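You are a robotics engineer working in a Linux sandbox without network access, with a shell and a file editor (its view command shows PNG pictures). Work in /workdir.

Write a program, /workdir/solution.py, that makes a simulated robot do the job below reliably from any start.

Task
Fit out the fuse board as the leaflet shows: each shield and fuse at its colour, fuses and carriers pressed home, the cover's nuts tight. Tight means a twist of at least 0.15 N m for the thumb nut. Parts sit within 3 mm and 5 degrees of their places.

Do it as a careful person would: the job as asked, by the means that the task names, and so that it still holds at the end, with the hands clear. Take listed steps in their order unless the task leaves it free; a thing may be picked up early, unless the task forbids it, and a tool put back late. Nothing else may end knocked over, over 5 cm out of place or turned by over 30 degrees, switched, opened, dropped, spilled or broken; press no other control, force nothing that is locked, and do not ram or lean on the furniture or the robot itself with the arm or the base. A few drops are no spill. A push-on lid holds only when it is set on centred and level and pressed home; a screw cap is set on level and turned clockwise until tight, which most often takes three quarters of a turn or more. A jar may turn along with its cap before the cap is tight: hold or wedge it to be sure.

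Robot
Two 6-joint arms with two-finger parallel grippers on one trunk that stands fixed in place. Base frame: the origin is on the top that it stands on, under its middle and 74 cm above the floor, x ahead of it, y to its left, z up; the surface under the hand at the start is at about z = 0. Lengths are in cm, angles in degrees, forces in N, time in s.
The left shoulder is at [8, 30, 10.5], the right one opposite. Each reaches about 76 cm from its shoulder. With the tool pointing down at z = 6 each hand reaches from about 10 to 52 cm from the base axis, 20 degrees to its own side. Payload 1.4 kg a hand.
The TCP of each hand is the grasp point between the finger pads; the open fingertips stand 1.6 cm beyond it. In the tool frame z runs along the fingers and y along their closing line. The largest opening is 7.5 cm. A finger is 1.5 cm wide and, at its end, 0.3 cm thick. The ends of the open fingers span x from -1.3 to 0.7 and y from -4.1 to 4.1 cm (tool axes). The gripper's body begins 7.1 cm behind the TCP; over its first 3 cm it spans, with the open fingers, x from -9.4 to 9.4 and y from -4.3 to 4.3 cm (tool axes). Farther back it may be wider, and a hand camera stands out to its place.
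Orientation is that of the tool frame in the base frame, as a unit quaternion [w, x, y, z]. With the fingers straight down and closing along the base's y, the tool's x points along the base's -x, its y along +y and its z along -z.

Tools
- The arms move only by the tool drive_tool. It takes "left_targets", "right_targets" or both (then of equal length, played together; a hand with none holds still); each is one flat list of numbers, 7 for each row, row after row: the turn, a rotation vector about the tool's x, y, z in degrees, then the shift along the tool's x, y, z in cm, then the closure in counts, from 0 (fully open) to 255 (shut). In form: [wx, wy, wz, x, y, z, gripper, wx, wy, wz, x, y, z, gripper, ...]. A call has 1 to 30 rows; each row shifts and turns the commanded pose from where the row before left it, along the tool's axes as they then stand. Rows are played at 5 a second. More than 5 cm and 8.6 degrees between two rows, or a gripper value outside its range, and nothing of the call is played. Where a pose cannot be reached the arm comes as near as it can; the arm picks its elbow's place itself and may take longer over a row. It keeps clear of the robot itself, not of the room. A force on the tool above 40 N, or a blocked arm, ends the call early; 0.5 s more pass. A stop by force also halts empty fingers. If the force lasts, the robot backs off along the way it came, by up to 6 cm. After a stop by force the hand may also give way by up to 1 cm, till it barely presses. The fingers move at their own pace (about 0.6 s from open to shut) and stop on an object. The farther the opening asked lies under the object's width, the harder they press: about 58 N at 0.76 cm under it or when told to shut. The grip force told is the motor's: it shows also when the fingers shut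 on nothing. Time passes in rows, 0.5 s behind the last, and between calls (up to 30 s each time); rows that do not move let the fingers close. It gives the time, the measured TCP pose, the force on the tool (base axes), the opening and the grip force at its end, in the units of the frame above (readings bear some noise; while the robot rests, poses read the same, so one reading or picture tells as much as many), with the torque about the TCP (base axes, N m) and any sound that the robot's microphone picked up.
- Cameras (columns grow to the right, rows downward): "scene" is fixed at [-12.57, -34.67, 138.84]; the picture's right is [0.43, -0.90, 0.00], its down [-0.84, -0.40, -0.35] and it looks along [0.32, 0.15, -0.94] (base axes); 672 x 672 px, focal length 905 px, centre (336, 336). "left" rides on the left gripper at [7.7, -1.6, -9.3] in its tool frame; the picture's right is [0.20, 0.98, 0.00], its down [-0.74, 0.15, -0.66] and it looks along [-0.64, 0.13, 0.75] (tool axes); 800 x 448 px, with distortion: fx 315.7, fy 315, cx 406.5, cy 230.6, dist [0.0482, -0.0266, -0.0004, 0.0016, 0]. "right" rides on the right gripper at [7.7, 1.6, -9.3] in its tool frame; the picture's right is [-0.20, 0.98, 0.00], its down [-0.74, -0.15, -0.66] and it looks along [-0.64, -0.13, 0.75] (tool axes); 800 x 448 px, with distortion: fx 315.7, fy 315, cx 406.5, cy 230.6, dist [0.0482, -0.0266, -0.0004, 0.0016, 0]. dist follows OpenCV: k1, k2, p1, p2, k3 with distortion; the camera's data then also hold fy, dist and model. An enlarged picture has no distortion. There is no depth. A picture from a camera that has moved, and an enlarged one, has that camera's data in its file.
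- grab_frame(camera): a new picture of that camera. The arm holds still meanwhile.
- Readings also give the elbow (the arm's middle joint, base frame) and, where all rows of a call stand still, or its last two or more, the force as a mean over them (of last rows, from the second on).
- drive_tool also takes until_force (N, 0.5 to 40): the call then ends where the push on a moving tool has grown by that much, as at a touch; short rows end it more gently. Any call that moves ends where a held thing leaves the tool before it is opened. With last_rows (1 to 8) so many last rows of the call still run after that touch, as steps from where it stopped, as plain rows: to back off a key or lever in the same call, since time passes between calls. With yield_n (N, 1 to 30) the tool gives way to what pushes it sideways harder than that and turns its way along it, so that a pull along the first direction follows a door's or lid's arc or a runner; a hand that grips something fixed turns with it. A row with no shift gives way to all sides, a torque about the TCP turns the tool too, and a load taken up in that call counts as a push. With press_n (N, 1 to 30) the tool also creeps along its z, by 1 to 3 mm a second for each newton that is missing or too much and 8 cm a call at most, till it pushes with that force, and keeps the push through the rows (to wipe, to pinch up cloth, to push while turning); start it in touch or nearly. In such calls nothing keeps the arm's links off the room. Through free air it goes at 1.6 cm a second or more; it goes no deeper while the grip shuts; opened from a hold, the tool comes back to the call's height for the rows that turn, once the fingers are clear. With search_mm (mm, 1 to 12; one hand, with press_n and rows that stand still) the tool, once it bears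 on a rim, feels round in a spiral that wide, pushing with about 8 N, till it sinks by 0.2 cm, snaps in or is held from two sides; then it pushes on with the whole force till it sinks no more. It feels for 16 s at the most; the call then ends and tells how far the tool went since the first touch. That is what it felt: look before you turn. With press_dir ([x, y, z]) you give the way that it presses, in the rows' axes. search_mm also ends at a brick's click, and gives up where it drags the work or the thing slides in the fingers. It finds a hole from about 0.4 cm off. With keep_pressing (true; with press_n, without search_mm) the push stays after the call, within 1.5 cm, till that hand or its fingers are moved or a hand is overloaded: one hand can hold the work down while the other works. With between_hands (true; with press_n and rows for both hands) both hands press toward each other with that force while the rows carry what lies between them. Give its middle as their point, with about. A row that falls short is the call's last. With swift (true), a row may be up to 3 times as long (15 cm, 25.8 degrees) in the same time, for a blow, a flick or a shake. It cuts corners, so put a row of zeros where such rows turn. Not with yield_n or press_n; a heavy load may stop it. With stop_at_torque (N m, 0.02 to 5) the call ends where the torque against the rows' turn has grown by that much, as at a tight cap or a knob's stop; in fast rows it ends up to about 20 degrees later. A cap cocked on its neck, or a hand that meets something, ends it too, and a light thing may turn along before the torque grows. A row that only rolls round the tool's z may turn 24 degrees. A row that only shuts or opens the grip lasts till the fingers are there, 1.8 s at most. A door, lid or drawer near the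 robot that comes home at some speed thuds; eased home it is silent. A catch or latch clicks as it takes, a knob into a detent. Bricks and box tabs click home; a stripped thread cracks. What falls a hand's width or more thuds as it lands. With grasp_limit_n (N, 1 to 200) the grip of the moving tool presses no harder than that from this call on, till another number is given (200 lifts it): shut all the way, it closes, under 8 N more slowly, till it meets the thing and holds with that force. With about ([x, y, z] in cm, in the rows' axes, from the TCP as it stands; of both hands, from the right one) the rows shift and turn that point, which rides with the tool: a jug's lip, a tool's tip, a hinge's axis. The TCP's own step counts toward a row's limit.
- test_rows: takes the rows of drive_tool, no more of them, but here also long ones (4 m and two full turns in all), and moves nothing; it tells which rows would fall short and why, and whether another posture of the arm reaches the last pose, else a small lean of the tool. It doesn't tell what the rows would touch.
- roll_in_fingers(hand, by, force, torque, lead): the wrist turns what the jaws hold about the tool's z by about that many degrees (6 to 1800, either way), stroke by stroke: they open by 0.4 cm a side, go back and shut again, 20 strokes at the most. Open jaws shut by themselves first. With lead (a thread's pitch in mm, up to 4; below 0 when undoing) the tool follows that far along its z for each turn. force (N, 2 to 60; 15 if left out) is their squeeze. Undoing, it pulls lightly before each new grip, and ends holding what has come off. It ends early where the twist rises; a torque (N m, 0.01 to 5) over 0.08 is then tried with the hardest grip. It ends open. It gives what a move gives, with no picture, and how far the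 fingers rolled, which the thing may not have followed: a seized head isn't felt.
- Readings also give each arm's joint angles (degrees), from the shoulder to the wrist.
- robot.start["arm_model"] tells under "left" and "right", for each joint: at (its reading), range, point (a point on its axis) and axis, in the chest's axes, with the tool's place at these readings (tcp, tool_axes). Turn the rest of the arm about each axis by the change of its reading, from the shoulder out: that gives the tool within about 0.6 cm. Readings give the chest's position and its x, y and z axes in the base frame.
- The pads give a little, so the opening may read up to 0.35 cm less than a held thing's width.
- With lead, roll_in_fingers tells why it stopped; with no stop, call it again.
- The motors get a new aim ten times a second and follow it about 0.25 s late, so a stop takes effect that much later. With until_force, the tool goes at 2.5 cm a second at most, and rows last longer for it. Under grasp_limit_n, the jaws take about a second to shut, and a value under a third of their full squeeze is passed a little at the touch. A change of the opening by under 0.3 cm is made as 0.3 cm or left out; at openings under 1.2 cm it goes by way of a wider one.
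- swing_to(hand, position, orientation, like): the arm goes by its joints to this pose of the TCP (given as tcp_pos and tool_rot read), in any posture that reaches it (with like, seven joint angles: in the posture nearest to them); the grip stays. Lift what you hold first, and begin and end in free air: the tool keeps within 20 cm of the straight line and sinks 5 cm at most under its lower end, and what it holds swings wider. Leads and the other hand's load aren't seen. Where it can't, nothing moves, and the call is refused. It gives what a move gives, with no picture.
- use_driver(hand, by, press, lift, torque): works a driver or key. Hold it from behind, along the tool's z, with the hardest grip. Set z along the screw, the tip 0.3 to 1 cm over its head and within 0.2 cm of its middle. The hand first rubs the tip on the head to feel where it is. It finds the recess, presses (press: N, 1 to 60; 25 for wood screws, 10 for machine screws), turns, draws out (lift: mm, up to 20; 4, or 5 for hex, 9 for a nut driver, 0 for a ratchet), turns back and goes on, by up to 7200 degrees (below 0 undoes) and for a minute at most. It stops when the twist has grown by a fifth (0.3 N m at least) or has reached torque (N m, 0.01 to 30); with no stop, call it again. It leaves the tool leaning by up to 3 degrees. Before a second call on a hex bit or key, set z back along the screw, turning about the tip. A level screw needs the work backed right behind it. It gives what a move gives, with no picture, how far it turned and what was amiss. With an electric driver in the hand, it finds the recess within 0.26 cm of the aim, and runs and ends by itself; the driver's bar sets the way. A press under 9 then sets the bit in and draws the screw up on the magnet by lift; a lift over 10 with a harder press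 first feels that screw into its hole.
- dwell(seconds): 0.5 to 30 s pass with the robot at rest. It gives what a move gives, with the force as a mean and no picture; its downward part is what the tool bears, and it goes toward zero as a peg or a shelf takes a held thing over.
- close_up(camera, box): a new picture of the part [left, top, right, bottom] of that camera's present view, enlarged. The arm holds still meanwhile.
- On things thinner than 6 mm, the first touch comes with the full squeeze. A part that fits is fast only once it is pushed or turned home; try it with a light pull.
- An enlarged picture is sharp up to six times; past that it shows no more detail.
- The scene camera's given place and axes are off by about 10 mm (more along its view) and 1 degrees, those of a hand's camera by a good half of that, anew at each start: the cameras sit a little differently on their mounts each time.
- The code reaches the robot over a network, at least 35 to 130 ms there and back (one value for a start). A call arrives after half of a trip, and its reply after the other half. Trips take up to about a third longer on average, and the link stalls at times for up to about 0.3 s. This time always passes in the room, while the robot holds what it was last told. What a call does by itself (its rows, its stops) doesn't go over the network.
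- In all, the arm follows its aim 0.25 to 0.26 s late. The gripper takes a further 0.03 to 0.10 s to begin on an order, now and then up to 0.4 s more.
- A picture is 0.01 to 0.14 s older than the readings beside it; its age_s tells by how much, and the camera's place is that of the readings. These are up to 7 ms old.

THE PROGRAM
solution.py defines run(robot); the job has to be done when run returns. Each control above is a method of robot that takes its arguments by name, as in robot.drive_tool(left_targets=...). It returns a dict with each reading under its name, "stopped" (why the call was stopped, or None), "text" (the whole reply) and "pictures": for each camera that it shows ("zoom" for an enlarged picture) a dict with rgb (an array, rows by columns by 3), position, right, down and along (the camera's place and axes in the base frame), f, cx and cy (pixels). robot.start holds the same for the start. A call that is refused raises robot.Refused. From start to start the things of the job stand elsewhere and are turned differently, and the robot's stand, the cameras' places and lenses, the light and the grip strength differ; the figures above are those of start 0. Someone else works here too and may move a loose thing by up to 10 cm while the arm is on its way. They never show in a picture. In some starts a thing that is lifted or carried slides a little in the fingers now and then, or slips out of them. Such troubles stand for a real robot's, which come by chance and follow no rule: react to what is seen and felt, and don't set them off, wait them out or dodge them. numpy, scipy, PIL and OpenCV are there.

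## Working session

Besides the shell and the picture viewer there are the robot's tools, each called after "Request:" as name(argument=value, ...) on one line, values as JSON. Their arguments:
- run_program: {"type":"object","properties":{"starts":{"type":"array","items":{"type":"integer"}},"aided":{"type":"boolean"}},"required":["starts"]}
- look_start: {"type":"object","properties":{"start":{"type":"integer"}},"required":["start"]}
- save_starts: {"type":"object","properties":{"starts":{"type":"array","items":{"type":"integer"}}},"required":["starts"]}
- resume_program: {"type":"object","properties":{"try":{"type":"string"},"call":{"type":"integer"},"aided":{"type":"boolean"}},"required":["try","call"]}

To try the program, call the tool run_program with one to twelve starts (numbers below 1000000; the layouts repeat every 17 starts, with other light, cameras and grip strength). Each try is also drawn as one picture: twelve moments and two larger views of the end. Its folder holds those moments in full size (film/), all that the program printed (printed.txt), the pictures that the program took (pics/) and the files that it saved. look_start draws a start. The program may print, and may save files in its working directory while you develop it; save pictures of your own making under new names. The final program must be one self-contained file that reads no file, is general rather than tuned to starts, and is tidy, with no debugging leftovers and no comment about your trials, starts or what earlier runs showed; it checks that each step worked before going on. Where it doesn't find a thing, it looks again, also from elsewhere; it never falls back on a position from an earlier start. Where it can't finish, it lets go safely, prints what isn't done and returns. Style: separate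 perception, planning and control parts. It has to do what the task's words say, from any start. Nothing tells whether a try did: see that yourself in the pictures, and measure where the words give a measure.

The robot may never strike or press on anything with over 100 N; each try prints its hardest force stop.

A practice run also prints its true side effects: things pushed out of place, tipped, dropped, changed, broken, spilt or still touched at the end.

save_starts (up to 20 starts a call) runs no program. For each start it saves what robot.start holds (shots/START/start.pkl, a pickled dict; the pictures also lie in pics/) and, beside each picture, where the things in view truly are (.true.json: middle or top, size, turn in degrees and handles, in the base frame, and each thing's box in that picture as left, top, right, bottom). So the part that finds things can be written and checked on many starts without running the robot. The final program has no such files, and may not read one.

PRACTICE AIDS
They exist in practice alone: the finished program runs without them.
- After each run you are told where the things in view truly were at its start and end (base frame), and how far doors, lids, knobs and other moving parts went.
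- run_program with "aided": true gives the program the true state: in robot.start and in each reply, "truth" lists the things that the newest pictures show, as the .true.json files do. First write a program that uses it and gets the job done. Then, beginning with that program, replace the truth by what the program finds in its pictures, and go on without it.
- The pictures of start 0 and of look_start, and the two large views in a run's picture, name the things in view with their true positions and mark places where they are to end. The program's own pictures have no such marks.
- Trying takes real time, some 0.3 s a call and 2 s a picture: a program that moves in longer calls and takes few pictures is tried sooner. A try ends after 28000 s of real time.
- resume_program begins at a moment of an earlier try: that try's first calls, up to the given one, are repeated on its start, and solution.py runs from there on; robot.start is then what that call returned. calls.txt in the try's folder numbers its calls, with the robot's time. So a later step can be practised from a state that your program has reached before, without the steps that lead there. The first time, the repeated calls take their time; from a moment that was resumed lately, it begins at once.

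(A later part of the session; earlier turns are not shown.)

Request:
run_program(starts=[56,44,48,51], aided=true)

```text
start 56: the program ran to its end; ended at 632 s after 481 calls; force stops 0; side effects: none; picture: runs/041_start56/film.png
truly, at the start (base frame, cm): white fuse shield middle [41.7, 1.1, 0.5], turned -74.0 degrees; blue fuse shield middle [44.9, -11.3, 0.5], turned -84.0 degrees; red fuse shield middle [40.5, 7.7, 0.5], turned -161.0 degrees; green fuse shield middle [36.5, -6.8, 0.5], turned 15.0 degrees; fuse cover middle [36.8, -59.2, 2.6], turned -117.0 degrees; white cartridge fuse middle [26.2, 1.7, 1.3], turned -75.0 degrees; blue cartridge fuse middle [37.4, -12.3, 0.5], turned 134.0 degrees; red cartridge fuse middle [9.5, -10.0, 0.6], turned 16.0 degrees; green cartridge fuse middle [26.0, -6.8, 2.1], turned -90.0 degrees; fuse carrier middle [19.5, -49.5, 1.6], turned -14.0 degrees; fuse carrier middle [12.9, -45.8, 1.6], turned -53.0 degrees; fuse carrier middle [13.1, -61.3, 1.6], turned 148.0 degrees; fuse carrier middle [33.0, -75.3, 1.6], turned -174.0 degrees; thumb nut middle [23.8, 14.2, 0.7], turned -111.0 degrees; thumb nut middle [16.2, 8.0, 0.7], turned -128.0 degrees; fuse board leaflet middle [57.1, -36.5, 13.3], turned -89.0 degrees
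truly, at the end (base frame, cm): white fuse shield middle [32.5, -25.0, 4.7], turned 90.0 degrees; blue fuse shield middle [32.5, -28.3, 4.7], turned 90.0 degrees; red fuse shield middle [32.4, -31.7, 4.7], turned 90.0 degrees; green fuse shield middle [32.4, -35.1, 4.7], turned -90.0 degrees; fuse cover middle [36.8, -59.2, 2.6], turned -117.0 degrees; white cartridge fuse middle [32.5, -24.9, 6.5], turned -90.0 degrees; blue cartridge fuse middle [37.4, -12.3, 0.5], turned 134.0 degrees; red cartridge fuse middle [9.5, -10.0, 0.6], turned 16.0 degrees; green cartridge fuse middle [25.9, -6.7, 2.1], turned -90.0 degrees; fuse carrier middle [19.5, -49.5, 1.6], turned -14.0 degrees; fuse carrier middle [13.1, -61.3, 1.6], turned 148.0 degrees; fuse carrier middle [33.0, -75.3, 1.6], turned -174.0 degrees; thumb nut middle [23.8, 14.2, 0.7], turned -111.0 degrees; thumb nut middle [16.2, 8.0, 0.7], turned -128.0 degrees
5 setbacks; [481] !! Not done: white fuse, blue fuse, red fuse, green fuse, white carrier, blue carrier, red carrier, green carrier, cover, left nut, right nut

start 44: the program ran to its end; ended at 533 s after 435 calls; force stops 0; side effects: none; picture: runs/041_start44/film.png
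truly, at the start (base frame, cm): white fuse shield middle [30.7, 3.3, 0.5], turned -81.0 degrees; blue fuse shield middle [43.4, -22.1, 0.5], turned -31.0 degrees; red fuse shield middle [41.9, 5.6, 0.5], turned -60.0 degrees; green fuse shield middle [46.3, -2.6, 0.5], turned 69.0 degrees; fuse cover middle [41.1, -59.8, 2.6], turned -63.0 degrees; white cartridge fuse middle [39.2, -9.7, 0.3], turned 71.0 degrees; blue cartridge fuse middle [36.3, -13.2, 0.5], turned -71.0 degrees; red cartridge fuse middle [23.6, -3.8, 1.9], turned -106.0 degrees; green cartridge fuse middle [32.2, -2.8, 0.8], turned -64.0 degrees; fuse carrier middle [12.4, -47.1, 1.6], turned 81.0 degrees; fuse carrier middle [9.7, -57.3, 1.6], turned 103.0 degrees; fuse carrier middle [25.9, -64.9, 1.6], turned -33.0 degrees; fuse carrier middle [26.6, -78.1, 1.6], turned -124.0 degrees; thumb nut middle [30.8, 8.2, 0.7], turned -121.0 degrees; fuse board leaflet middle [62.9, -40.1, 13.3], turned -83.0 degrees; fuse rest middle [22.2, -9.0, 1.2], turned -106.0 degrees
truly, at the end (base frame, cm): white fuse shield middle [32.6, -25.0, 4.7], turned 90.0 degrees; blue fuse shield middle [32.5, -28.3, 4.7], turned -90.0 degrees; red fuse shield middle [32.5, -31.7, 4.7], turned -90.0 degrees; green fuse shield middle [32.5, -35.1, 4.7], turned -90.0 degrees; fuse cover middle [41.1, -59.8, 2.6], turned -63.0 degrees; white cartridge fuse middle [32.5, -24.9, 6.5], turned -90.0 degrees; blue cartridge fuse middle [36.3, -13.2, 0.5], turned -71.0 degrees; red cartridge fuse middle [23.6, -3.8, 1.9], turned -106.0 degrees; green cartridge fuse middle [32.2, -2.8, 0.8], turned -64.0 degrees; fuse carrier middle [12.4, -47.1, 1.6], turned 81.0 degrees; fuse carrier middle [9.7, -57.3, 1.6], turned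 103.0 degrees; fuse carrier middle [25.9, -64.9, 1.6], turned -33.0 degrees; fuse carrier middle [26.6, -78.1, 1.6], turned -124.0 degrees; thumb nut middle [22.2, 13.0, 0.7], turned 5.0 degrees; thumb nut middle [30.8, 8.2, 0.7], turned -121.0 degrees; large burner cap middle [21.5, 83.0, 0.6], turned -90.0 degrees
5 setbacks; [435] !! Not done: white fuse, blue fuse, red fuse, green fuse, white carrier, blue carrier, red carrier, green carrier, cover, left nut, right nut

start 48: the program ran to its end; ended at 616 s after 505 calls; force stops 0; side effects: none; picture: runs/041_start48/film.png
truly, at the start (base frame, cm): white fuse shield middle [46.3, 39.1, 0.5], turned -109.0 degrees; blue fuse shield middle [31.6, 36.7, 0.5], turned -91.0 degrees; red fuse shield middle [44.8, 50.9, 0.5], turned -143.0 degrees; green fuse shield middle [36.6, 48.1, 0.5], turned -74.0 degrees; fuse cover middle [40.2, -10.0, 2.6], turned 96.0 degrees; white cartridge fuse middle [34.8, 48.6, 1.3], turned 3.0 degrees; blue cartridge fuse middle [21.9, 28.2, 0.5], turned 79.0 degrees; red cartridge fuse middle [44.4, 40.0, 1.6], turned 22.0 degrees; green cartridge fuse middle [22.6, 48.3, 1.5], turned -65.0 degrees; fuse carrier middle [19.5, 9.7, 1.6], turned -38.0 degrees; fuse carrier middle [9.4, -2.7, 1.6], turned -165.0 degrees; fuse carrier middle [19.7, -11.1, 1.6], turned -78.0 degrees; fuse carrier middle [21.0, -23.3, 1.6], turned 39.0 degrees; thumb nut middle [17.1, 56.0, 0.7], turned -157.0 degrees; fuse rest middle [26.1, 49.1, 1.2], turned -76.0 degrees; fuse board leaflet middle [59.7, 7.6, 13.3], turned -96.0 degrees
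truly, at the end (base frame, cm): white fuse shield middle [32.5, 25.1, 4.7], turned 90.0 degrees; blue fuse shield middle [32.5, 21.7, 4.7], turned -90.0 degrees; red fuse shield middle [32.5, 18.3, 4.7], turned 90.0 degrees; green fuse shield middle [32.6, 14.8, 4.7], turned 90.0 degrees; fuse cover middle [40.2, -10.0, 2.6], turned 96.0 degrees; white cartridge fuse middle [32.5, 25.1, 6.5], turned -90.0 degrees; blue cartridge fuse middle [21.9, 28.2, 0.5], turned 79.0 degrees; green cartridge fuse middle [22.6, 48.3, 1.5], turned -65.0 degrees; fuse carrier middle [19.5, 9.7, 1.6], turned -38.0 degrees; fuse carrier middle [9.4, -2.7, 1.6], turned -165.0 degrees; fuse carrier middle [19.7, -11.1, 1.6], turned -78.0 degrees; fuse carrier middle [21.0, -23.3, 1.6], turned 39.0 degrees; thumb nut middle [17.1, 56.0, 0.7], turned -157.0 degrees; fuse rest middle [26.1, 49.1, 1.2], turned -76.0 degrees
6 setbacks; [505] !! Not done: white fuse, blue fuse, red fuse, green fuse, white carrier, blue carrier, red carrier, green carrier, cover, left nut, right nut

start 51: the program ran to its end; ended at 881 s after 767 calls; force stops 1, the hardest at 40 N; side effects: none; picture: runs/041_start51/film.png
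truly, at the start (base frame, cm): white fuse shield middle [58.0, 8.9, 0.5], turned -147.0 degrees; blue fuse shield middle [41.4, 16.0, 0.5], turned 178.0 degrees; red fuse shield middle [39.6, 28.8, 0.5], turned -10.0 degrees; green fuse shield middle [46.2, 7.9, 0.5], turned -134.0 degrees; fuse cover middle [37.6, -43.1, 2.6], turned -67.0 degrees; white cartridge fuse middle [36.3, 10.3, 0.3], turned -61.0 degrees; blue cartridge fuse middle [23.4, 13.6, 0.5], turned 46.0 degrees; red cartridge fuse middle [13.7, 6.6, 1.9], turned -72.0 degrees; green cartridge fuse middle [15.9, -0.3, 2.1], turned -72.0 degrees; fuse carrier middle [16.3, -21.5, 1.6], turned -162.0 degrees; fuse carrier middle [22.5, -35.8, 1.6], turned -54.0 degrees; fuse carrier middle [21.8, -42.5, 1.6], turned 97.0 degrees; fuse carrier middle [20.1, -49.6, 1.6], turned -111.0 degrees; thumb nut middle [18.5, 25.1, 0.7], turned 136.0 degrees; thumb nut middle [11.6, 23.8, 0.7], turned -113.0 degrees; fuse board leaflet middle [61.1, -21.4, 13.3], turned -80.0 degrees
truly, at the end (base frame, cm): white fuse shield middle [32.5, -5.0, 4.7], turned 90.0 degrees; blue fuse shield middle [32.5, -8.3, 4.7], turned 90.0 degrees; red fuse shield middle [32.6, -11.7, 4.7], turned -90.0 degrees; green fuse shield middle [32.5, -15.1, 4.7], turned -90.0 degrees; fuse cover middle [37.6, -43.1, 2.6], turned -67.0 degrees; white cartridge fuse middle [32.5, -4.9, 6.5], turned 90.0 degrees; blue cartridge fuse middle [32.5, -8.3, 6.7], turned 90.0 degrees; red cartridge fuse middle [32.5, -11.7, 6.8], turned 90.0 degrees; green cartridge fuse middle [15.9, -0.3, 2.1], turned -72.0 degrees; fuse carrier middle [16.3, -21.5, 1.6], turned -162.0 degrees; fuse carrier middle [22.5, -35.8, 1.6], turned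 -54.0 degrees; fuse carrier middle [21.8, -42.5, 1.6], turned 97.0 degrees; fuse carrier middle [20.1, -49.6, 1.6], turned -111.0 degrees; thumb nut middle [18.5, 25.1, 0.7], turned 136.0 degrees; thumb nut middle [11.6, 23.8, 0.7], turned -113.0 degrees
6 setbacks; [767] !! Not done: red fuse, green fuse, white carrier, blue carrier, red carrier, green carrier, cover, left nut, right nut
```

```bash
cd /workdir && wc -l src/*.py && ls runs | tail -8 && for r in runs/041_*; do echo == $r; grep ">> seated" $r/log.txt | head -20 | cut -c1-220; done
```

```text
    20 src/00_head.py
   161 src/10_geometry.py
    84 src/20_shape.py
   222 src/22_things.py
    82 src/24_kinematics.py
   186 src/30_vision.py
    83 src/32_calibration.py
   168 src/34_detect.py
   154 src/36_world.py
   158 src/38_scout.py
   383 src/40_planning.py
   230 src/50_control.py
   454 src/60_job.py
  2385 total
040_start44
040_start48
040_start51
040_start56
041_start44
041_start48
041_start51
041_start56
== runs/041_start44
[103] >> seated white shield [0.   0.07 0.08 1.15 0.25 0.44] [([32.6, -25.0, 4.7], 90.0, 0, [4.2, 5.2])]
[144] >> seated blue shield [ 0.   -0.01 -0.04  0.46  0.49 -0.28] [([32.5, -28.3, 4.7], -90.0, 0, [4.2, 5.2])]
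[196] >> seated red shield [ 0.    0.01 -0.11  1.39  2.39 -0.46] [([32.5, -31.7, 4.7], -90.0, 0, [4.2, 5.2])]
[246] >> seated green shield [-0.   -0.01 -0.05 -0.71 -0.55 -0.24] [([32.5, -35.1, 4.7], -90.0, 0, [4.2, 5.2])]
[355] >> seated white fuse [ 0.   -0.03  0.2  -6.01  0.    4.19] [([32.5, -24.9, 6.7], -94.0, 103, [6.3, 7.1])]
[370] >> seated white fuse [ 0.   -0.01 -0.01 -4.52 -0.    1.95] [([32.5, -24.9, 6.5], -90.0, 104, [6.1, 6.8])]
[382] >> seated white fuse [ 0.   -0.01 -0.   -4.3  -0.    1.99] [([32.5, -24.9, 6.5], -90.0, 106, [6.1, 6.8])]
[395] >> seated white fuse [ 0.   -0.01 -0.   -4.29 -0.    2.02] [([32.5, -24.9, 6.5], -90.0, 106, [6.1, 6.8])]
== runs/041_start48
[134] >> seated white shield [ 0.01  0.    0.05 -0.87 -0.1  -0.56] [([32.5, 25.1, 4.7], 90.0, 0, [4.2, 5.2])]
[185] >> seated blue shield [-0.   -0.03  0.01 -0.23 -0.61 -0.01] [([32.5, 21.7, 4.7], -90.0, 0, [4.2, 5.2])]
[233] >> seated red shield [ 0.    0.    0.01 -0.37  0.12 -0.48] [([32.5, 18.3, 4.7], 90.0, 0, [4.2, 5.2])]
[321] >> seated green shield [ 0.    0.05  0.06 -1.02  0.06 -0.78] [([32.6, 14.8, 4.7], 90.0, 0, [4.2, 5.2])]
[385] >> seated white fuse [-0.    0.01  0.31 -8.34 -0.62 -5.92] [([32.6, 25.1, 6.8], -90.0, 1, [6.4, 7.1])]
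[400] >> seated white fuse [-0.    0.03  0.   -3.38  0.   -1.87] [([32.5, 25.1, 6.5], -90.0, 2, [6.1, 6.8])]
[404] >> seated white fuse [-0.    0.04 -0.07  5.1  -0.    2.32] [([32.5, 25.1, 6.5], -90.0, 2, [6.1, 6.8])]
[417] >> seated white fuse [-0.    0.03  0.   -3.35  0.   -1.84] [([32.5, 25.1, 6.5], -90.0, 2, [6.1, 6.8])]
[421] >> seated white fuse [-0.    0.05 -0.05  4.97  0.    1.78] [([32.5, 25.1, 6.5], -90.0, 2, [6.1, 6.8])]
[434] >> seated white fuse [-0.    0.03 -0.02 -4.23  0.   -2.37] [([32.5, 25.1, 6.5], -90.0, 3, [6.1, 6.8])]
== runs/041_start51
[127] >> seated white shield [-0.   -0.04  0.02  0.15 -0.12  0.41] [([32.5, -5.0, 4.7], 90.0, 0, [4.2, 5.2])]
[175] >> seated blue shield [-0.    0.01 -0.03  0.62 -0.5   0.58] [([32.5, -8.3, 4.7], 90.0, 0, [4.2, 5.2])]
[224] >> seated red shield [ 0.   -0.05 -0.05 -0.6   0.3   0.42] [([32.6, -11.7, 4.7], -90.0, 0, [4.2, 5.2])]
[323] >> seated green shield [-0.    0.05 -0.03 -0.62 -0.58 -0.21] [([32.5, -15.1, 4.7], -90.0, 0, [4.2, 5.2])]
[390] >> seated white fuse [-0.    0.02  0.15 -9.77  0.    4.67] [([32.6, -4.9, 6.6], 90.0, 3, [6.2, 7.0])]
[403] >> seated white fuse [ 0.    0.03  0.    1.79  0.   -1.09] [([32.5, -4.9, 6.5], 90.0, 2, [6.1, 6.8])]
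[516] >> seated blue fuse [-0.   -0.03  0.26 -6.32 -0.    3.04] [([32.5, -8.3, 6.9], 94.0, 79, [6.3, 7.6])]
[531] >> seated blue fuse [ 0.   -0.05  0.07 -7.55  0.28  2.7 ] [([32.5, -8.3, 6.7], 90.0, 76, [6.0, 7.3])]
[535] >> seated blue fuse [-0.04 -0.   -0.1  -2.44  0.    1.15] [([32.5, -8.3, 6.7], 90.0, 76, [6.0, 7.3])]
[701] >> seated red fuse [-0.   -0.    0.47 -4.81  0.    2.72] [([32.5, -11.7, 7.3], 90.0, 1, [6.6, 7.9])]
[716] >> seated red fuse [ 0.   -0.03  0.01 -4.95 -0.    2.69] [([32.5, -11.7, 6.8], 90.0, 1, [6.2, 7.4])]
[729] >> seated red fuse [ 0.   -0.04  0.02 -5.05 -0.    2.75] [([32.5, -11.7, 6.8], 90.0, 2, [6.2, 7.4])]
[742] >> seated red fuse [ 0.   -0.04  0.02 -4.99  0.    2.8 ] [([32.5, -11.7, 6.8], 90.0, 1, [6.2, 7.4])]
== runs/041_start56
[106] >> seated white shield [ 0.   -0.05 -0.14  0.51  1.28 -0.31] [([32.5, -25.0, 4.7], 90.0, 0, [4.2, 5.2])]
[158] >> seated blue shield [-0.    0.02 -0.02 -0.04 -0.22 -0.02] [([32.5, -28.3, 4.7], 90.0, 0, [4.2, 5.2])]
[208] >> seated red shield [ 0.   -0.08  0.01  0.12  0.32  0.14] [([32.4, -31.7, 4.7], 90.0, 0, [4.2, 5.2])]
[264] >> seated green shield [-0.   -0.07 -0.08 -1.04 -1.55 -0.34] [([32.4, -35.1, 4.7], -90.0, 0, [4.2, 5.2])]
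[376] >> seated white fuse [-0.   -0.06  0.21 -6.68  0.    5.07] [([32.5, -24.9, 6.7], -90.0, 26, [6.2, 7.1])]
[391] >> seated white fuse [ 0.    0.01  0.    5.96  0.   -3.38] [([32.5, -24.9, 6.5], -90.0, 21, [6.0, 6.9])]
[405] >> seated white fuse [ 0.   -0.05 -0.01 -4.4  -0.    2.41] [([32.5, -24.9, 6.5], -90.0, 23, [6.0, 6.9])]
[417] >> seated white fuse [ 0.    0.02  0.    6.06  0.   -3.57] [([32.5, -24.9, 6.5], -90.0, 22, [6.0, 6.9])]
```

```bash
cd /workdir && cat src/60_job.py
```

```text
# ======================================================================================
# The job
# ======================================================================================

LIGHT_SQUEEZE, SQUEEZE, HARDEST_SQUEEZE = 18, 40, 200
SNUG, TIGHT = 0.12, 0.4    # twists as they are read, with the joints' friction in them
MOST_TURNS = 9
LIGHT_PUSH, PUSH, HARD_PUSH = 18, 26, 31
FLEX = 0.07    # how far the arm bends at a light touch
ATTEMPTS = 12
# Where to try next, along the board's axes, when a thing catches on its way down.
OFFSETS = (0.13, 0.1) * np.array([(0, 0), (1, 0), (-1, 0), (0, 1), (0, -1), (1, 1), (-1, -1), (1, -1), (-1, 1),
                                  (2, 0), (-2, 0), (0, 2), (0, -2), (2, 1), (-2, -1), (2, -1), (-2, 1), (3, 0), (-3, 0)])


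class Job:
    """Goes through the leaflet's steps, checks each one, and tries again where one goes wrong."""

    def __init__(self, robot):
        self.robot, calibration = robot, Calibration()
        self.arms = [Arm(robot, side, calibration) for side in ("left", "right")]
        self.world = World(calibration)
        self.scout = Scout(robot, self.world, self.arms)
        self.planner = Planner(self.world, self.arms)

    @property
    def holder(self):
        return next((arm for arm in self.arms if arm.held), None)

    def go(self, arm, goal):
        if np.abs(arm.posture - goal).max() > 1.5:
            for posture in self.planner.route(arm, goal):
                arm.follow([posture], 2.5 if arm.held else 3.5)

    def park(self, but=None):
        for arm in self.arms:
            if arm is not but and not arm.parked:
                self.go(arm, PARKED)
                arm.get_in_step()

    def travel(self, arm, goal):
        """Parks the other arm, then takes this one to a posture."""
        if goal is None:
            raise Setback("the %s arm doesn't reach that far" % arm.side)
        self.park(arm)
        self.go(arm, goal)

    # Finding things

    def survey(self):
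        for arm in self.arms:
            arm.get_in_step()
            arm.follow([swung(0), PARKED], rest=2)
            self.scout.fingers(arm)
        views = [self.scout.overview()]
        for arm in self.arms:
            arm.follow([swung(35)])
        views.append(self.scout.overview())
        found = max((found for view in views for found in detect(Plan(view, 3.5), BOARD, [])), key=lambda each: each.score)
        self.world.calibration.set_board(found.pose)
        for arm in self.arms:
            arm.follow([PARKED])
            arm.open_to(WIDEST)
        for arm in sorted(self.arms, key=lambda each: norm(found.pose[:3, 3] - each.kin.foot)):
            self.calibrate(arm)
        self.scout.align(views, found.pose)
        self.world.leaflet = max((find_leaflet(view, self.world.board) for view in views), key=lambda each: each.score).pose
        for view in views:
            self.world.observe(view)

    def calibrate(self, arm):
        """Looks at the board from three sides, and from more where it doesn't show well, to learn the arm's errors."""
        towards, seen = self.world.board[:3, 3] - arm.kin.foot, 0
        for aside, yaw in ((0, 0), (-20, 40), (20, -40), (-10, 20), (10, -20), (-25, 60), (25, -60)):
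            if seen < 3:
                arm.follow([lookout(arm, bearing(towards) + aside, np.clip(norm(towards) - 8, 18, 25), yaw)], rest=2)
                try:
                    self.scout.board(arm, doubt=1.5 if seen else 4, enough=0.7)
                    seen += 1
                except Setback as setback:
                    print("Looking again:", setback)
        arm.follow([PARKED])
        if not seen:
            raise Setback("the %s hand doesn't see the board" % arm.side)

    def searches(self, near):
        """Looks for loose things from one place after another, beginning round a place where one was."""
        for arm in self.arms:
            if near is not None and norm(arm.tool[:3, 3] - near) < 25:
                self.scout.everything(arm)
                yield
        board = self.world.board[:3, 3]
        nearest = min(self.arms, key=lambda arm: norm(board - arm.kin.foot))
        for yaw in (0, 50) if near is not None and norm((near - board)[:2]) < 20 else ():
            self.travel(nearest, lookout(nearest, bearing(board - nearest.kin.foot), np.clip(norm(board - nearest.kin.foot) - 6, 18, 25), yaw))
            self.scout.board_top(nearest)
            yield
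        for angle in (-80, 35):
            for arm in self.arms:
                self.go(arm, swung(angle))
            self.world.observe(self.scout.overview())
            yield
        for arm in sorted(self.arms, key=lambda each: -each.kin.foot[1] if near is None else norm(each.kin.foot - near)):
            for azimuth, radius, yaw in ((65, 19, -85), (5, 19, -85), (-50, 22, 0), (-65, 19, 85), (-5, 19, 85), (50, 22, 0), (0, 22, 0)):
                self.travel(arm, lookout(arm, azimuth, radius, yaw))
                self.scout.everything(arm)
                yield

    def find(self, kind):
        """The loose things of a kind; searches if none is known."""
        lost = self.world.loose(kind)
        searches = self.searches(lost[0].place if lost else None)
        while not any(thing.score > 0.2 for thing in self.world.loose(kind)):
            if next(searches, "done"):
                raise Setback("the %s can't be found" % kind.name)
        return [thing for thing in self.world.loose(kind) if thing.score > 0.2]

    # Taking things and laying them down

    def fetch(self, seat):
        """Takes a thing for a seat, or first the fuse that lies on it."""
        things = self.find(seat.kind)
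        if self.planner.robot_near(np.array([thing.place for thing in things]), 16):
            self.park()
        thing, move = self.planner.choose(things, seat)
        for lap in range(4):
            arm = move.arm
            self.travel(arm, self.planner.backed_off(arm, taking_pose(thing.pose, move.grip), LOOK_HEIGHT))
            arm.open_to(move.opening)
            expected = thing.place
            self.scout.surroundings(arm, thing.place, thing.kind.half.max() + 6)
            if not self.scout.thing(arm, thing, 1.5):
                thing.score = 0
                raise Setback("the %s isn't where it was" % thing.kind.name)
            burden = self.world.burden(thing)
            if burden:
                thing, move = self.planner.choose([burden], None)
            elif lap < 2 and not self.planner.still_good(thing, move):
                thing, move = self.planner.choose([thing], seat if thing.kind is seat.kind else None)
            elif norm(thing.place - expected) < 2.5:
                return self.take(thing, move)

    def take(self, thing, move):
        arm, name = move.arm, thing.kind.name
        for _ in range(4):
            ready = raised(taking_pose(thing.pose, move.grip), READY)
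            if close(arm.tool, ready, 0.25, 3):
                break
            arm.glide(ready, 1.5)
            if not self.scout.thing(arm, thing, 0.8):
                thing.score = 0
                raise Setback("the %s has gone" % name)
        if self.reach_round(arm, thing, move.grip):
            hold = inverse(arm.tool) @ stepped(thing.pose, (0, 0, 0, 0, 0, move.grip.skew))
            arm.shut(SQUEEZE)
            slack = 0.06 + 0.02 * abs(move.grip.skew) if thing.kind.family == "fuse" else 0.3 + 0.06 * abs(move.grip.skew)
            if -0.4 < arm.opening - move.grip.width < slack:
                arm.held, arm.hold, arm.width, arm.droop, arm.tries = thing, hold, arm.opening, None, 0
                thing.held = True
                arm.glide(ready, 0.6)
                if not self.scout.held(arm):
                    raise Setback("the %s has left the hand" % name)
                return
            arm.open_to(move.opening)
        self.planner.avoid(arm, taking_pose(thing.pose, move.grip), 14)
        arm.glide(ready)
        raise Setback("the fingers didn't get hold of the %s" % name)

    @staticmethod
    def reach_round(arm, thing, grip):
        """Brings the open fingers down round a thing. Beside a fuse they feel for the table, to get their depth right."""
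        pose, eye = taking_pose(thing.pose, grip), (arm.tool @ arm.mount)[:3, 3]
        if thing.kind.family == "fuse" and thing.on_table:
            table = raised(pose, -carry(pose, finger_points(2.0))[:, 2].min())
            arm.glide(raised(table, 0.6), 0.7)
            early = arm.lower(raised(table, -1.5), give=0.55) - 1.5 + FLEX
            if early > 0.9:
                return False
            thing.pose = shifted(thing.pose, (eye - thing.place) * early / (eye - thing.place)[2])
            pose = taking_pose(thing.pose, grip)
        arm.glide(pose, 0.7)
        stays = arm.tool[2, 3] - pose[2, 3]
        if stays > 0.6:
            return False
        arm.settle(raised(pose, stays if stays > 0.25 else 0), 0.07, 2)
        return True

    def let_go(self, arm, play, lift):
        thing, pose = arm.held, arm.tool @ arm.hold
        arm.open_to(arm.opening + play)
        thing.take(Fit(pose, None, 0.9))
        arm.held, thing.held = None, False
        arm.rise(lift)
        return thing

    def lay_down(self, arm):
        """Lays the held thing on a bare place from which it can be taken to its seat."""
        thing = arm.held
        seat = next(seat for seat in seats() if seat.kind is thing.kind and seat.name not in self.world.filled)
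        for _ in range(3):
            cost, pose = self.planner.setting_down(arm, thing, inverse(arm.hold), arm.opening, seat)
            if pose is None:
                raise Setback("there is no place to lay the %s" % thing.kind.name)
            self.travel(arm, self.planner.backed_off(arm, pose @ levelled(thing.kind, inverse(arm.hold)), LOOK_HEIGHT))
            self.scout.surroundings(arm, pose[:3, 3], thing.kind.half.max() + 5)
            if clearance(carry(pose, skin(thing.kind)), self.planner.soft_bodies()) > 0.5:
                break
        self.scout.held(arm)
        pose = pose @ levelled(thing.kind, inverse(arm.hold))
        pose = raised(pose, -carry(pose, arm.points())[:, 2].min())
        arm.glide(raised(pose, 1.2), 1.2)
        arm.lower(raised(pose, -0.8))
        self.let_go(arm, 1.0, READY)

    # Fitting things

    def bring(self, arm, seat):
        """Carries the held thing over its seat. Gives its pose on the board, or None if the grip doesn't suit."""
        grip = inverse(arm.hold)
        cost, home = self.planner.seating(arm, seat, grip, arm.opening, self.planner.hard_bodies())
        if cost == NEVER:
            return None
        self.travel(arm, arm.kin.solve(raised(home @ levelled(seat.kind, grip), seat.entry + 0.6)))
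        return inverse(self.world.board) @ home

    def line_up(self, arm, seat, home, height):
        """Brings the held thing to a height right over its home, by eye. Gives the tool's pose for home."""
        for _ in range(4):
            board = self.scout.board(arm, home[:3, 3])
            if not self.scout.held(arm):
                raise Setback("the %s has left the hand" % seat.kind.name)
            pose = board @ home @ levelled(seat.kind, inverse(arm.hold))
            lined_up = close(arm.tool, raised(pose, height), 0.25, 1.5)
            arm.settle(raised(pose, height))
            if lined_up:
                break
        return pose

    def feel_in(self, arm, seat, home, enough, push=0):
        """Lowers the held thing to within enough of its home, trying a little to each side where it catches.

        A push fit gets its push once the thing is that far down.
        """
        for offsets in np.split(OFFSETS, [1, 5, 9, 13]):
            pose, height = self.line_up(arm, seat, home, seat.entry), seat.entry
            for offset in offsets:
                aim = shifted(pose, self.world.board[:3, :2] @ offset)
                arm.settle(raised(aim, height), 0.04)
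                stays = arm.lower(raised(aim, -0.1)) - 0.1
                if push and stays < enough:
                    arm.push_down(push)
                    stays = arm.tool[2, 3] - aim[2, 3]
                if stays < (0.3 if push else enough):
                    return
                height = stays + 0.45
                arm.glide(raised(arm.tool, 0.45), 0.4)
            arm.glide(raised(arm.tool, seat.entry - height))
        raise Setback("the %s won't go on" % seat.kind.name)

    def is_home(self, arm, thing, home):
        """Looks whether a thing is home, from two more places if it doesn't show well."""
        start, thing.score = arm.tool, 0
        for yaw in (0, 35, -35):
            posture = self.planner.backed_off(arm, stepped(start, (0, 0, 0, 0, 0, yaw)), 3) if yaw else arm.posture
            if posture is not None:
                self.go(arm, posture)
                off = self.scout.seated(arm, thing, home)
                if off is not None:
                    strict = thing.kind.family == "fuse"
                    home_already = norm(off[:3]) < (0.13 if strict else 0.28) and norm(off[3:]) < (3.5 if strict else 4.5)
                    if home_already or thing.score > 0.8:
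                        return home_already
        return False

    def confirm(self, arm, thing, seat, home):
        if not self.is_home(arm, thing, home):
            raise Setback("the %s isn't home" % seat.name)
        self.world.fit_in(thing, seat, home)

    def press_home(self, arm, thing, seat, home):
        """Pushes a thing that sits in its seat home with the fingertips, till it is seen to be there."""
        yaw = bearing(arm.tool[:3, 1]) - 90
        for force in (PUSH, HARD_PUSH, HARD_PUSH):
            if thing.score == 0 or norm((thing.place - carry(self.world.board, home[:3, 3]))[:2]) > 1.0:
                break
            tips = self.planner.pressing(arm, thing.place + Z * seat.kind.height, yaw)
            arm.glide(raised(tips, 0.9))
            arm.open_to(0)
            arm.settle(raised(tips, 0.25))
            arm.push_down(force)
            arm.glide(raised(tips, 1.5))
            arm.open_to(2 * seat.kind.half[1] + 2)
            if self.is_home(arm, thing, home):
                return self.world.fit_in(thing, seat, home)
        raise Setback("the %s isn't home" % seat.name)

    def put_shield(self, arm, seat, home):
        self.feel_in(arm, seat, home, 0.35)
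        self.confirm(arm, self.let_go(arm, 1.0, 3.8), seat, home)

    def put_fuse(self, arm, seat, home):
        """The clips leave no room for the fingers: the fuse is started in them and pushed home with the fingertips."""
        self.start_fuse(arm, seat, home)
        self.press_home(arm, self.let_go(arm, 0.9, 0.9 + seat.kind.height), seat, home)

    def start_fuse(self, arm, seat, home):
        """Feels for the top of the clips, then pushes the held fuse in till the fingertips meet them."""
        top = mouth(seat.kind)
        pose = self.line_up(arm, seat, home, seat.entry)
        self.scout.deepen(arm, np.clip(arm.lower(raised(pose, top - 1.2), 0.2) - 1.2 + FLEX, -0.7, 0.5))
        along = 0
        for _ in range(4):
            arm.glide(raised(arm.tool, 0.7), 0.4)
            aim = shifted(self.line_up(arm, seat, home, top + 0.55), self.world.board[:3, 1] * along)
            for height in (0.3, 0.1):
                arm.settle(raised(aim, top + height), 0.035)
            arm.push_down(LIGHT_PUSH)
            off = self.scout.seated(arm, arm.held, home)
            if off is not None:
                if off[2] < top - 0.3 or off[2] < top + 0.05 and abs(off[1]) < 0.06:
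                    return
                along = np.clip(along - 0.7 * off[1], -0.15, 0.15)
        raise Setback("the %s won't start in its clips" % seat.name)

    def put_carrier(self, arm, seat, home):
        self.feel_in(arm, seat, home, 1.0, PUSH)
        thing = self.let_go(arm, 1.4, 2.6)
        if self.is_home(arm, thing, home):
            self.world.fit_in(thing, seat, home)
        else:
            self.press_home(arm, thing, seat, home)

    def put_cover(self, arm, seat, home):
        self.feel_in(arm, seat, home, 0.35)
        self.confirm(arm, self.let_go(arm, 1.4, 2.6), seat, home)

    def put_nut(self, arm, seat, home):
        self.level_nut(arm, seat, shifted(home, (-0.36 * home[0, 3], 0, 0)))
        self.feel_in(arm, seat._replace(entry=1.1), raised(home, THREAD), 0.27)
        place, thing = (arm.tool @ arm.hold)[:3, 3] - Z * THREAD, self.let_go(arm, 1.2, 0)
        for _ in range(3):
            tight = arm.manages(self.screw_down, arm, place)
            arm.open_to(4.5)
            arm.rise(2.2)
            if self.is_home(arm, thing, home) and tight:
                return self.world.fit_in(thing, seat, home)
            place = carry(self.world.board, home[:3, 3])
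            if thing.score == 0 or norm((thing.place - place)[:2]) > 0.5:
                break
            place[:2] = thing.place[:2]
        raise Setback("the %s doesn't get tight" % seat.name)

    def screw_down(self, arm, place):
        """Turns a nut with a light grip, stroke by stroke, till it is snug, and then tight."""
        first, last = self.planner.stroke(arm, place)
        for turned in np.arange(0, MOST_TURNS * 360, max(norm(step_between(first, last)[3:]), 30)):
            self.grip_nut(arm, raised(first, 0.2 * (turned < 720)), LIGHT_SQUEEZE)
            snug = not arm.manages(arm.glide, raised(last, -0.1)) or arm.twist > SNUG
            if (snug or turned > (MOST_TURNS - 2) * 360) and self.tighten(arm, first, last):
                return
        raise Setback("the nut doesn't get tight")

    def level_nut(self, arm, seat, perch):
        """Stands the nut on the cover and takes it anew, so that it sits level and at a known depth in the fingers."""
        pose = self.line_up(arm, seat, perch, seat.entry)
        arm.lower(raised(pose, -1.1), 0.25)
        nut = arm.tool @ arm.hold
        place = np.r_[nut[:2, 3], (pose @ arm.hold)[2, 3]]
        self.grip_nut(arm, nut_grip(place, bearing(arm.tool[:3, 1]) - 90), SQUEEZE)
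        arm.hold, arm.droop = inverse(arm.tool) @ upright(place, bearing(nut[:3, 0])), None
        arm.rise(seat.entry)

    @staticmethod
    def grip_nut(arm, pose, squeeze):
        arm.open_to(3.4)
        arm.glide(pose)
        if norm(step_between(arm.tool, pose)[:3]) > 0.15:
            arm.get_in_step()
            arm.settle(pose, 0.08, 2)
        arm.shut(squeeze)
        if not 1.7 < arm.opening < 2.6:
            arm.open_to(4.5)
            raise Setback("the fingers didn't shut on the nut as they should")

    def tighten(self, arm, first, last):
        """Turns a nut on in small steps with the hardest grip. Tells whether it has got tight."""
        share, most = 4 / norm(step_between(first, last)[3:]), 0
        for _ in range(4):
            self.grip_nut(arm, first, HARDEST_SQUEEZE)
            for step in range(1, 9):
                went_on = arm.manages(arm.glide, blend(first, last, min(1, step * share)))
                most = max(most, arm.twist)
                if most > TIGHT:
                    return True
                if not went_on:
                    break
            if most < SNUG:
                break
        return most > 0.75 * TIGHT

    # Going through the steps

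    def recover(self):
        """Gets the arms back under control and clear, and notes a thing that has left the hand."""
        for arm in self.arms:
            if not arm.in_step:
                arm.get_in_step()
            if arm.held and not self.scout.held(arm):
                self.let_go(arm, 1.0, 0).score = 0
            if not arm.parked:
                arm.rise(3)

    def fill(self, seat):
        """Goes on till a seat has its thing."""
        for attempt in range(ATTEMPTS):
            try:
                if attempt:
                    self.recover()
                if self.holder is None:
                    self.fetch(seat)
                arm = self.holder
                if arm is not None:
                    arm.tries += 1
                    home = self.bring(arm, seat) if arm.held.kind is seat.kind and arm.tries <= 2 else None
                    if home is not None:
                        return getattr(self, "put_" + seat.kind.family)(arm, seat, home)
                    self.lay_down(arm)
            except Setback as setback:
                print("Trying again:", setback)
        raise Setback("the %s couldn't be fitted" % seat.name)

    def stand_clear(self):
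        """Lays down what is still held and parks the arms."""
        for arm in self.arms:
            try:
                if arm.held:
                    self.lay_down(arm)
                self.go(arm, PARKED)
            except Setback as setback:
                print("Not parked:", setback)


def run(robot):
    job = Job(robot)
    try:
        job.survey()
        for seat in seats():
            job.fill(seat)
    except Setback as setback:
        print("Stopped:", setback)
    job.stand_clear()
    undone = [seat.name for seat in seats() if seat.name not in job.world.filled]
    print("Not done: " + ", ".join(undone) if undone else "The fuse board is fitted out.")
```

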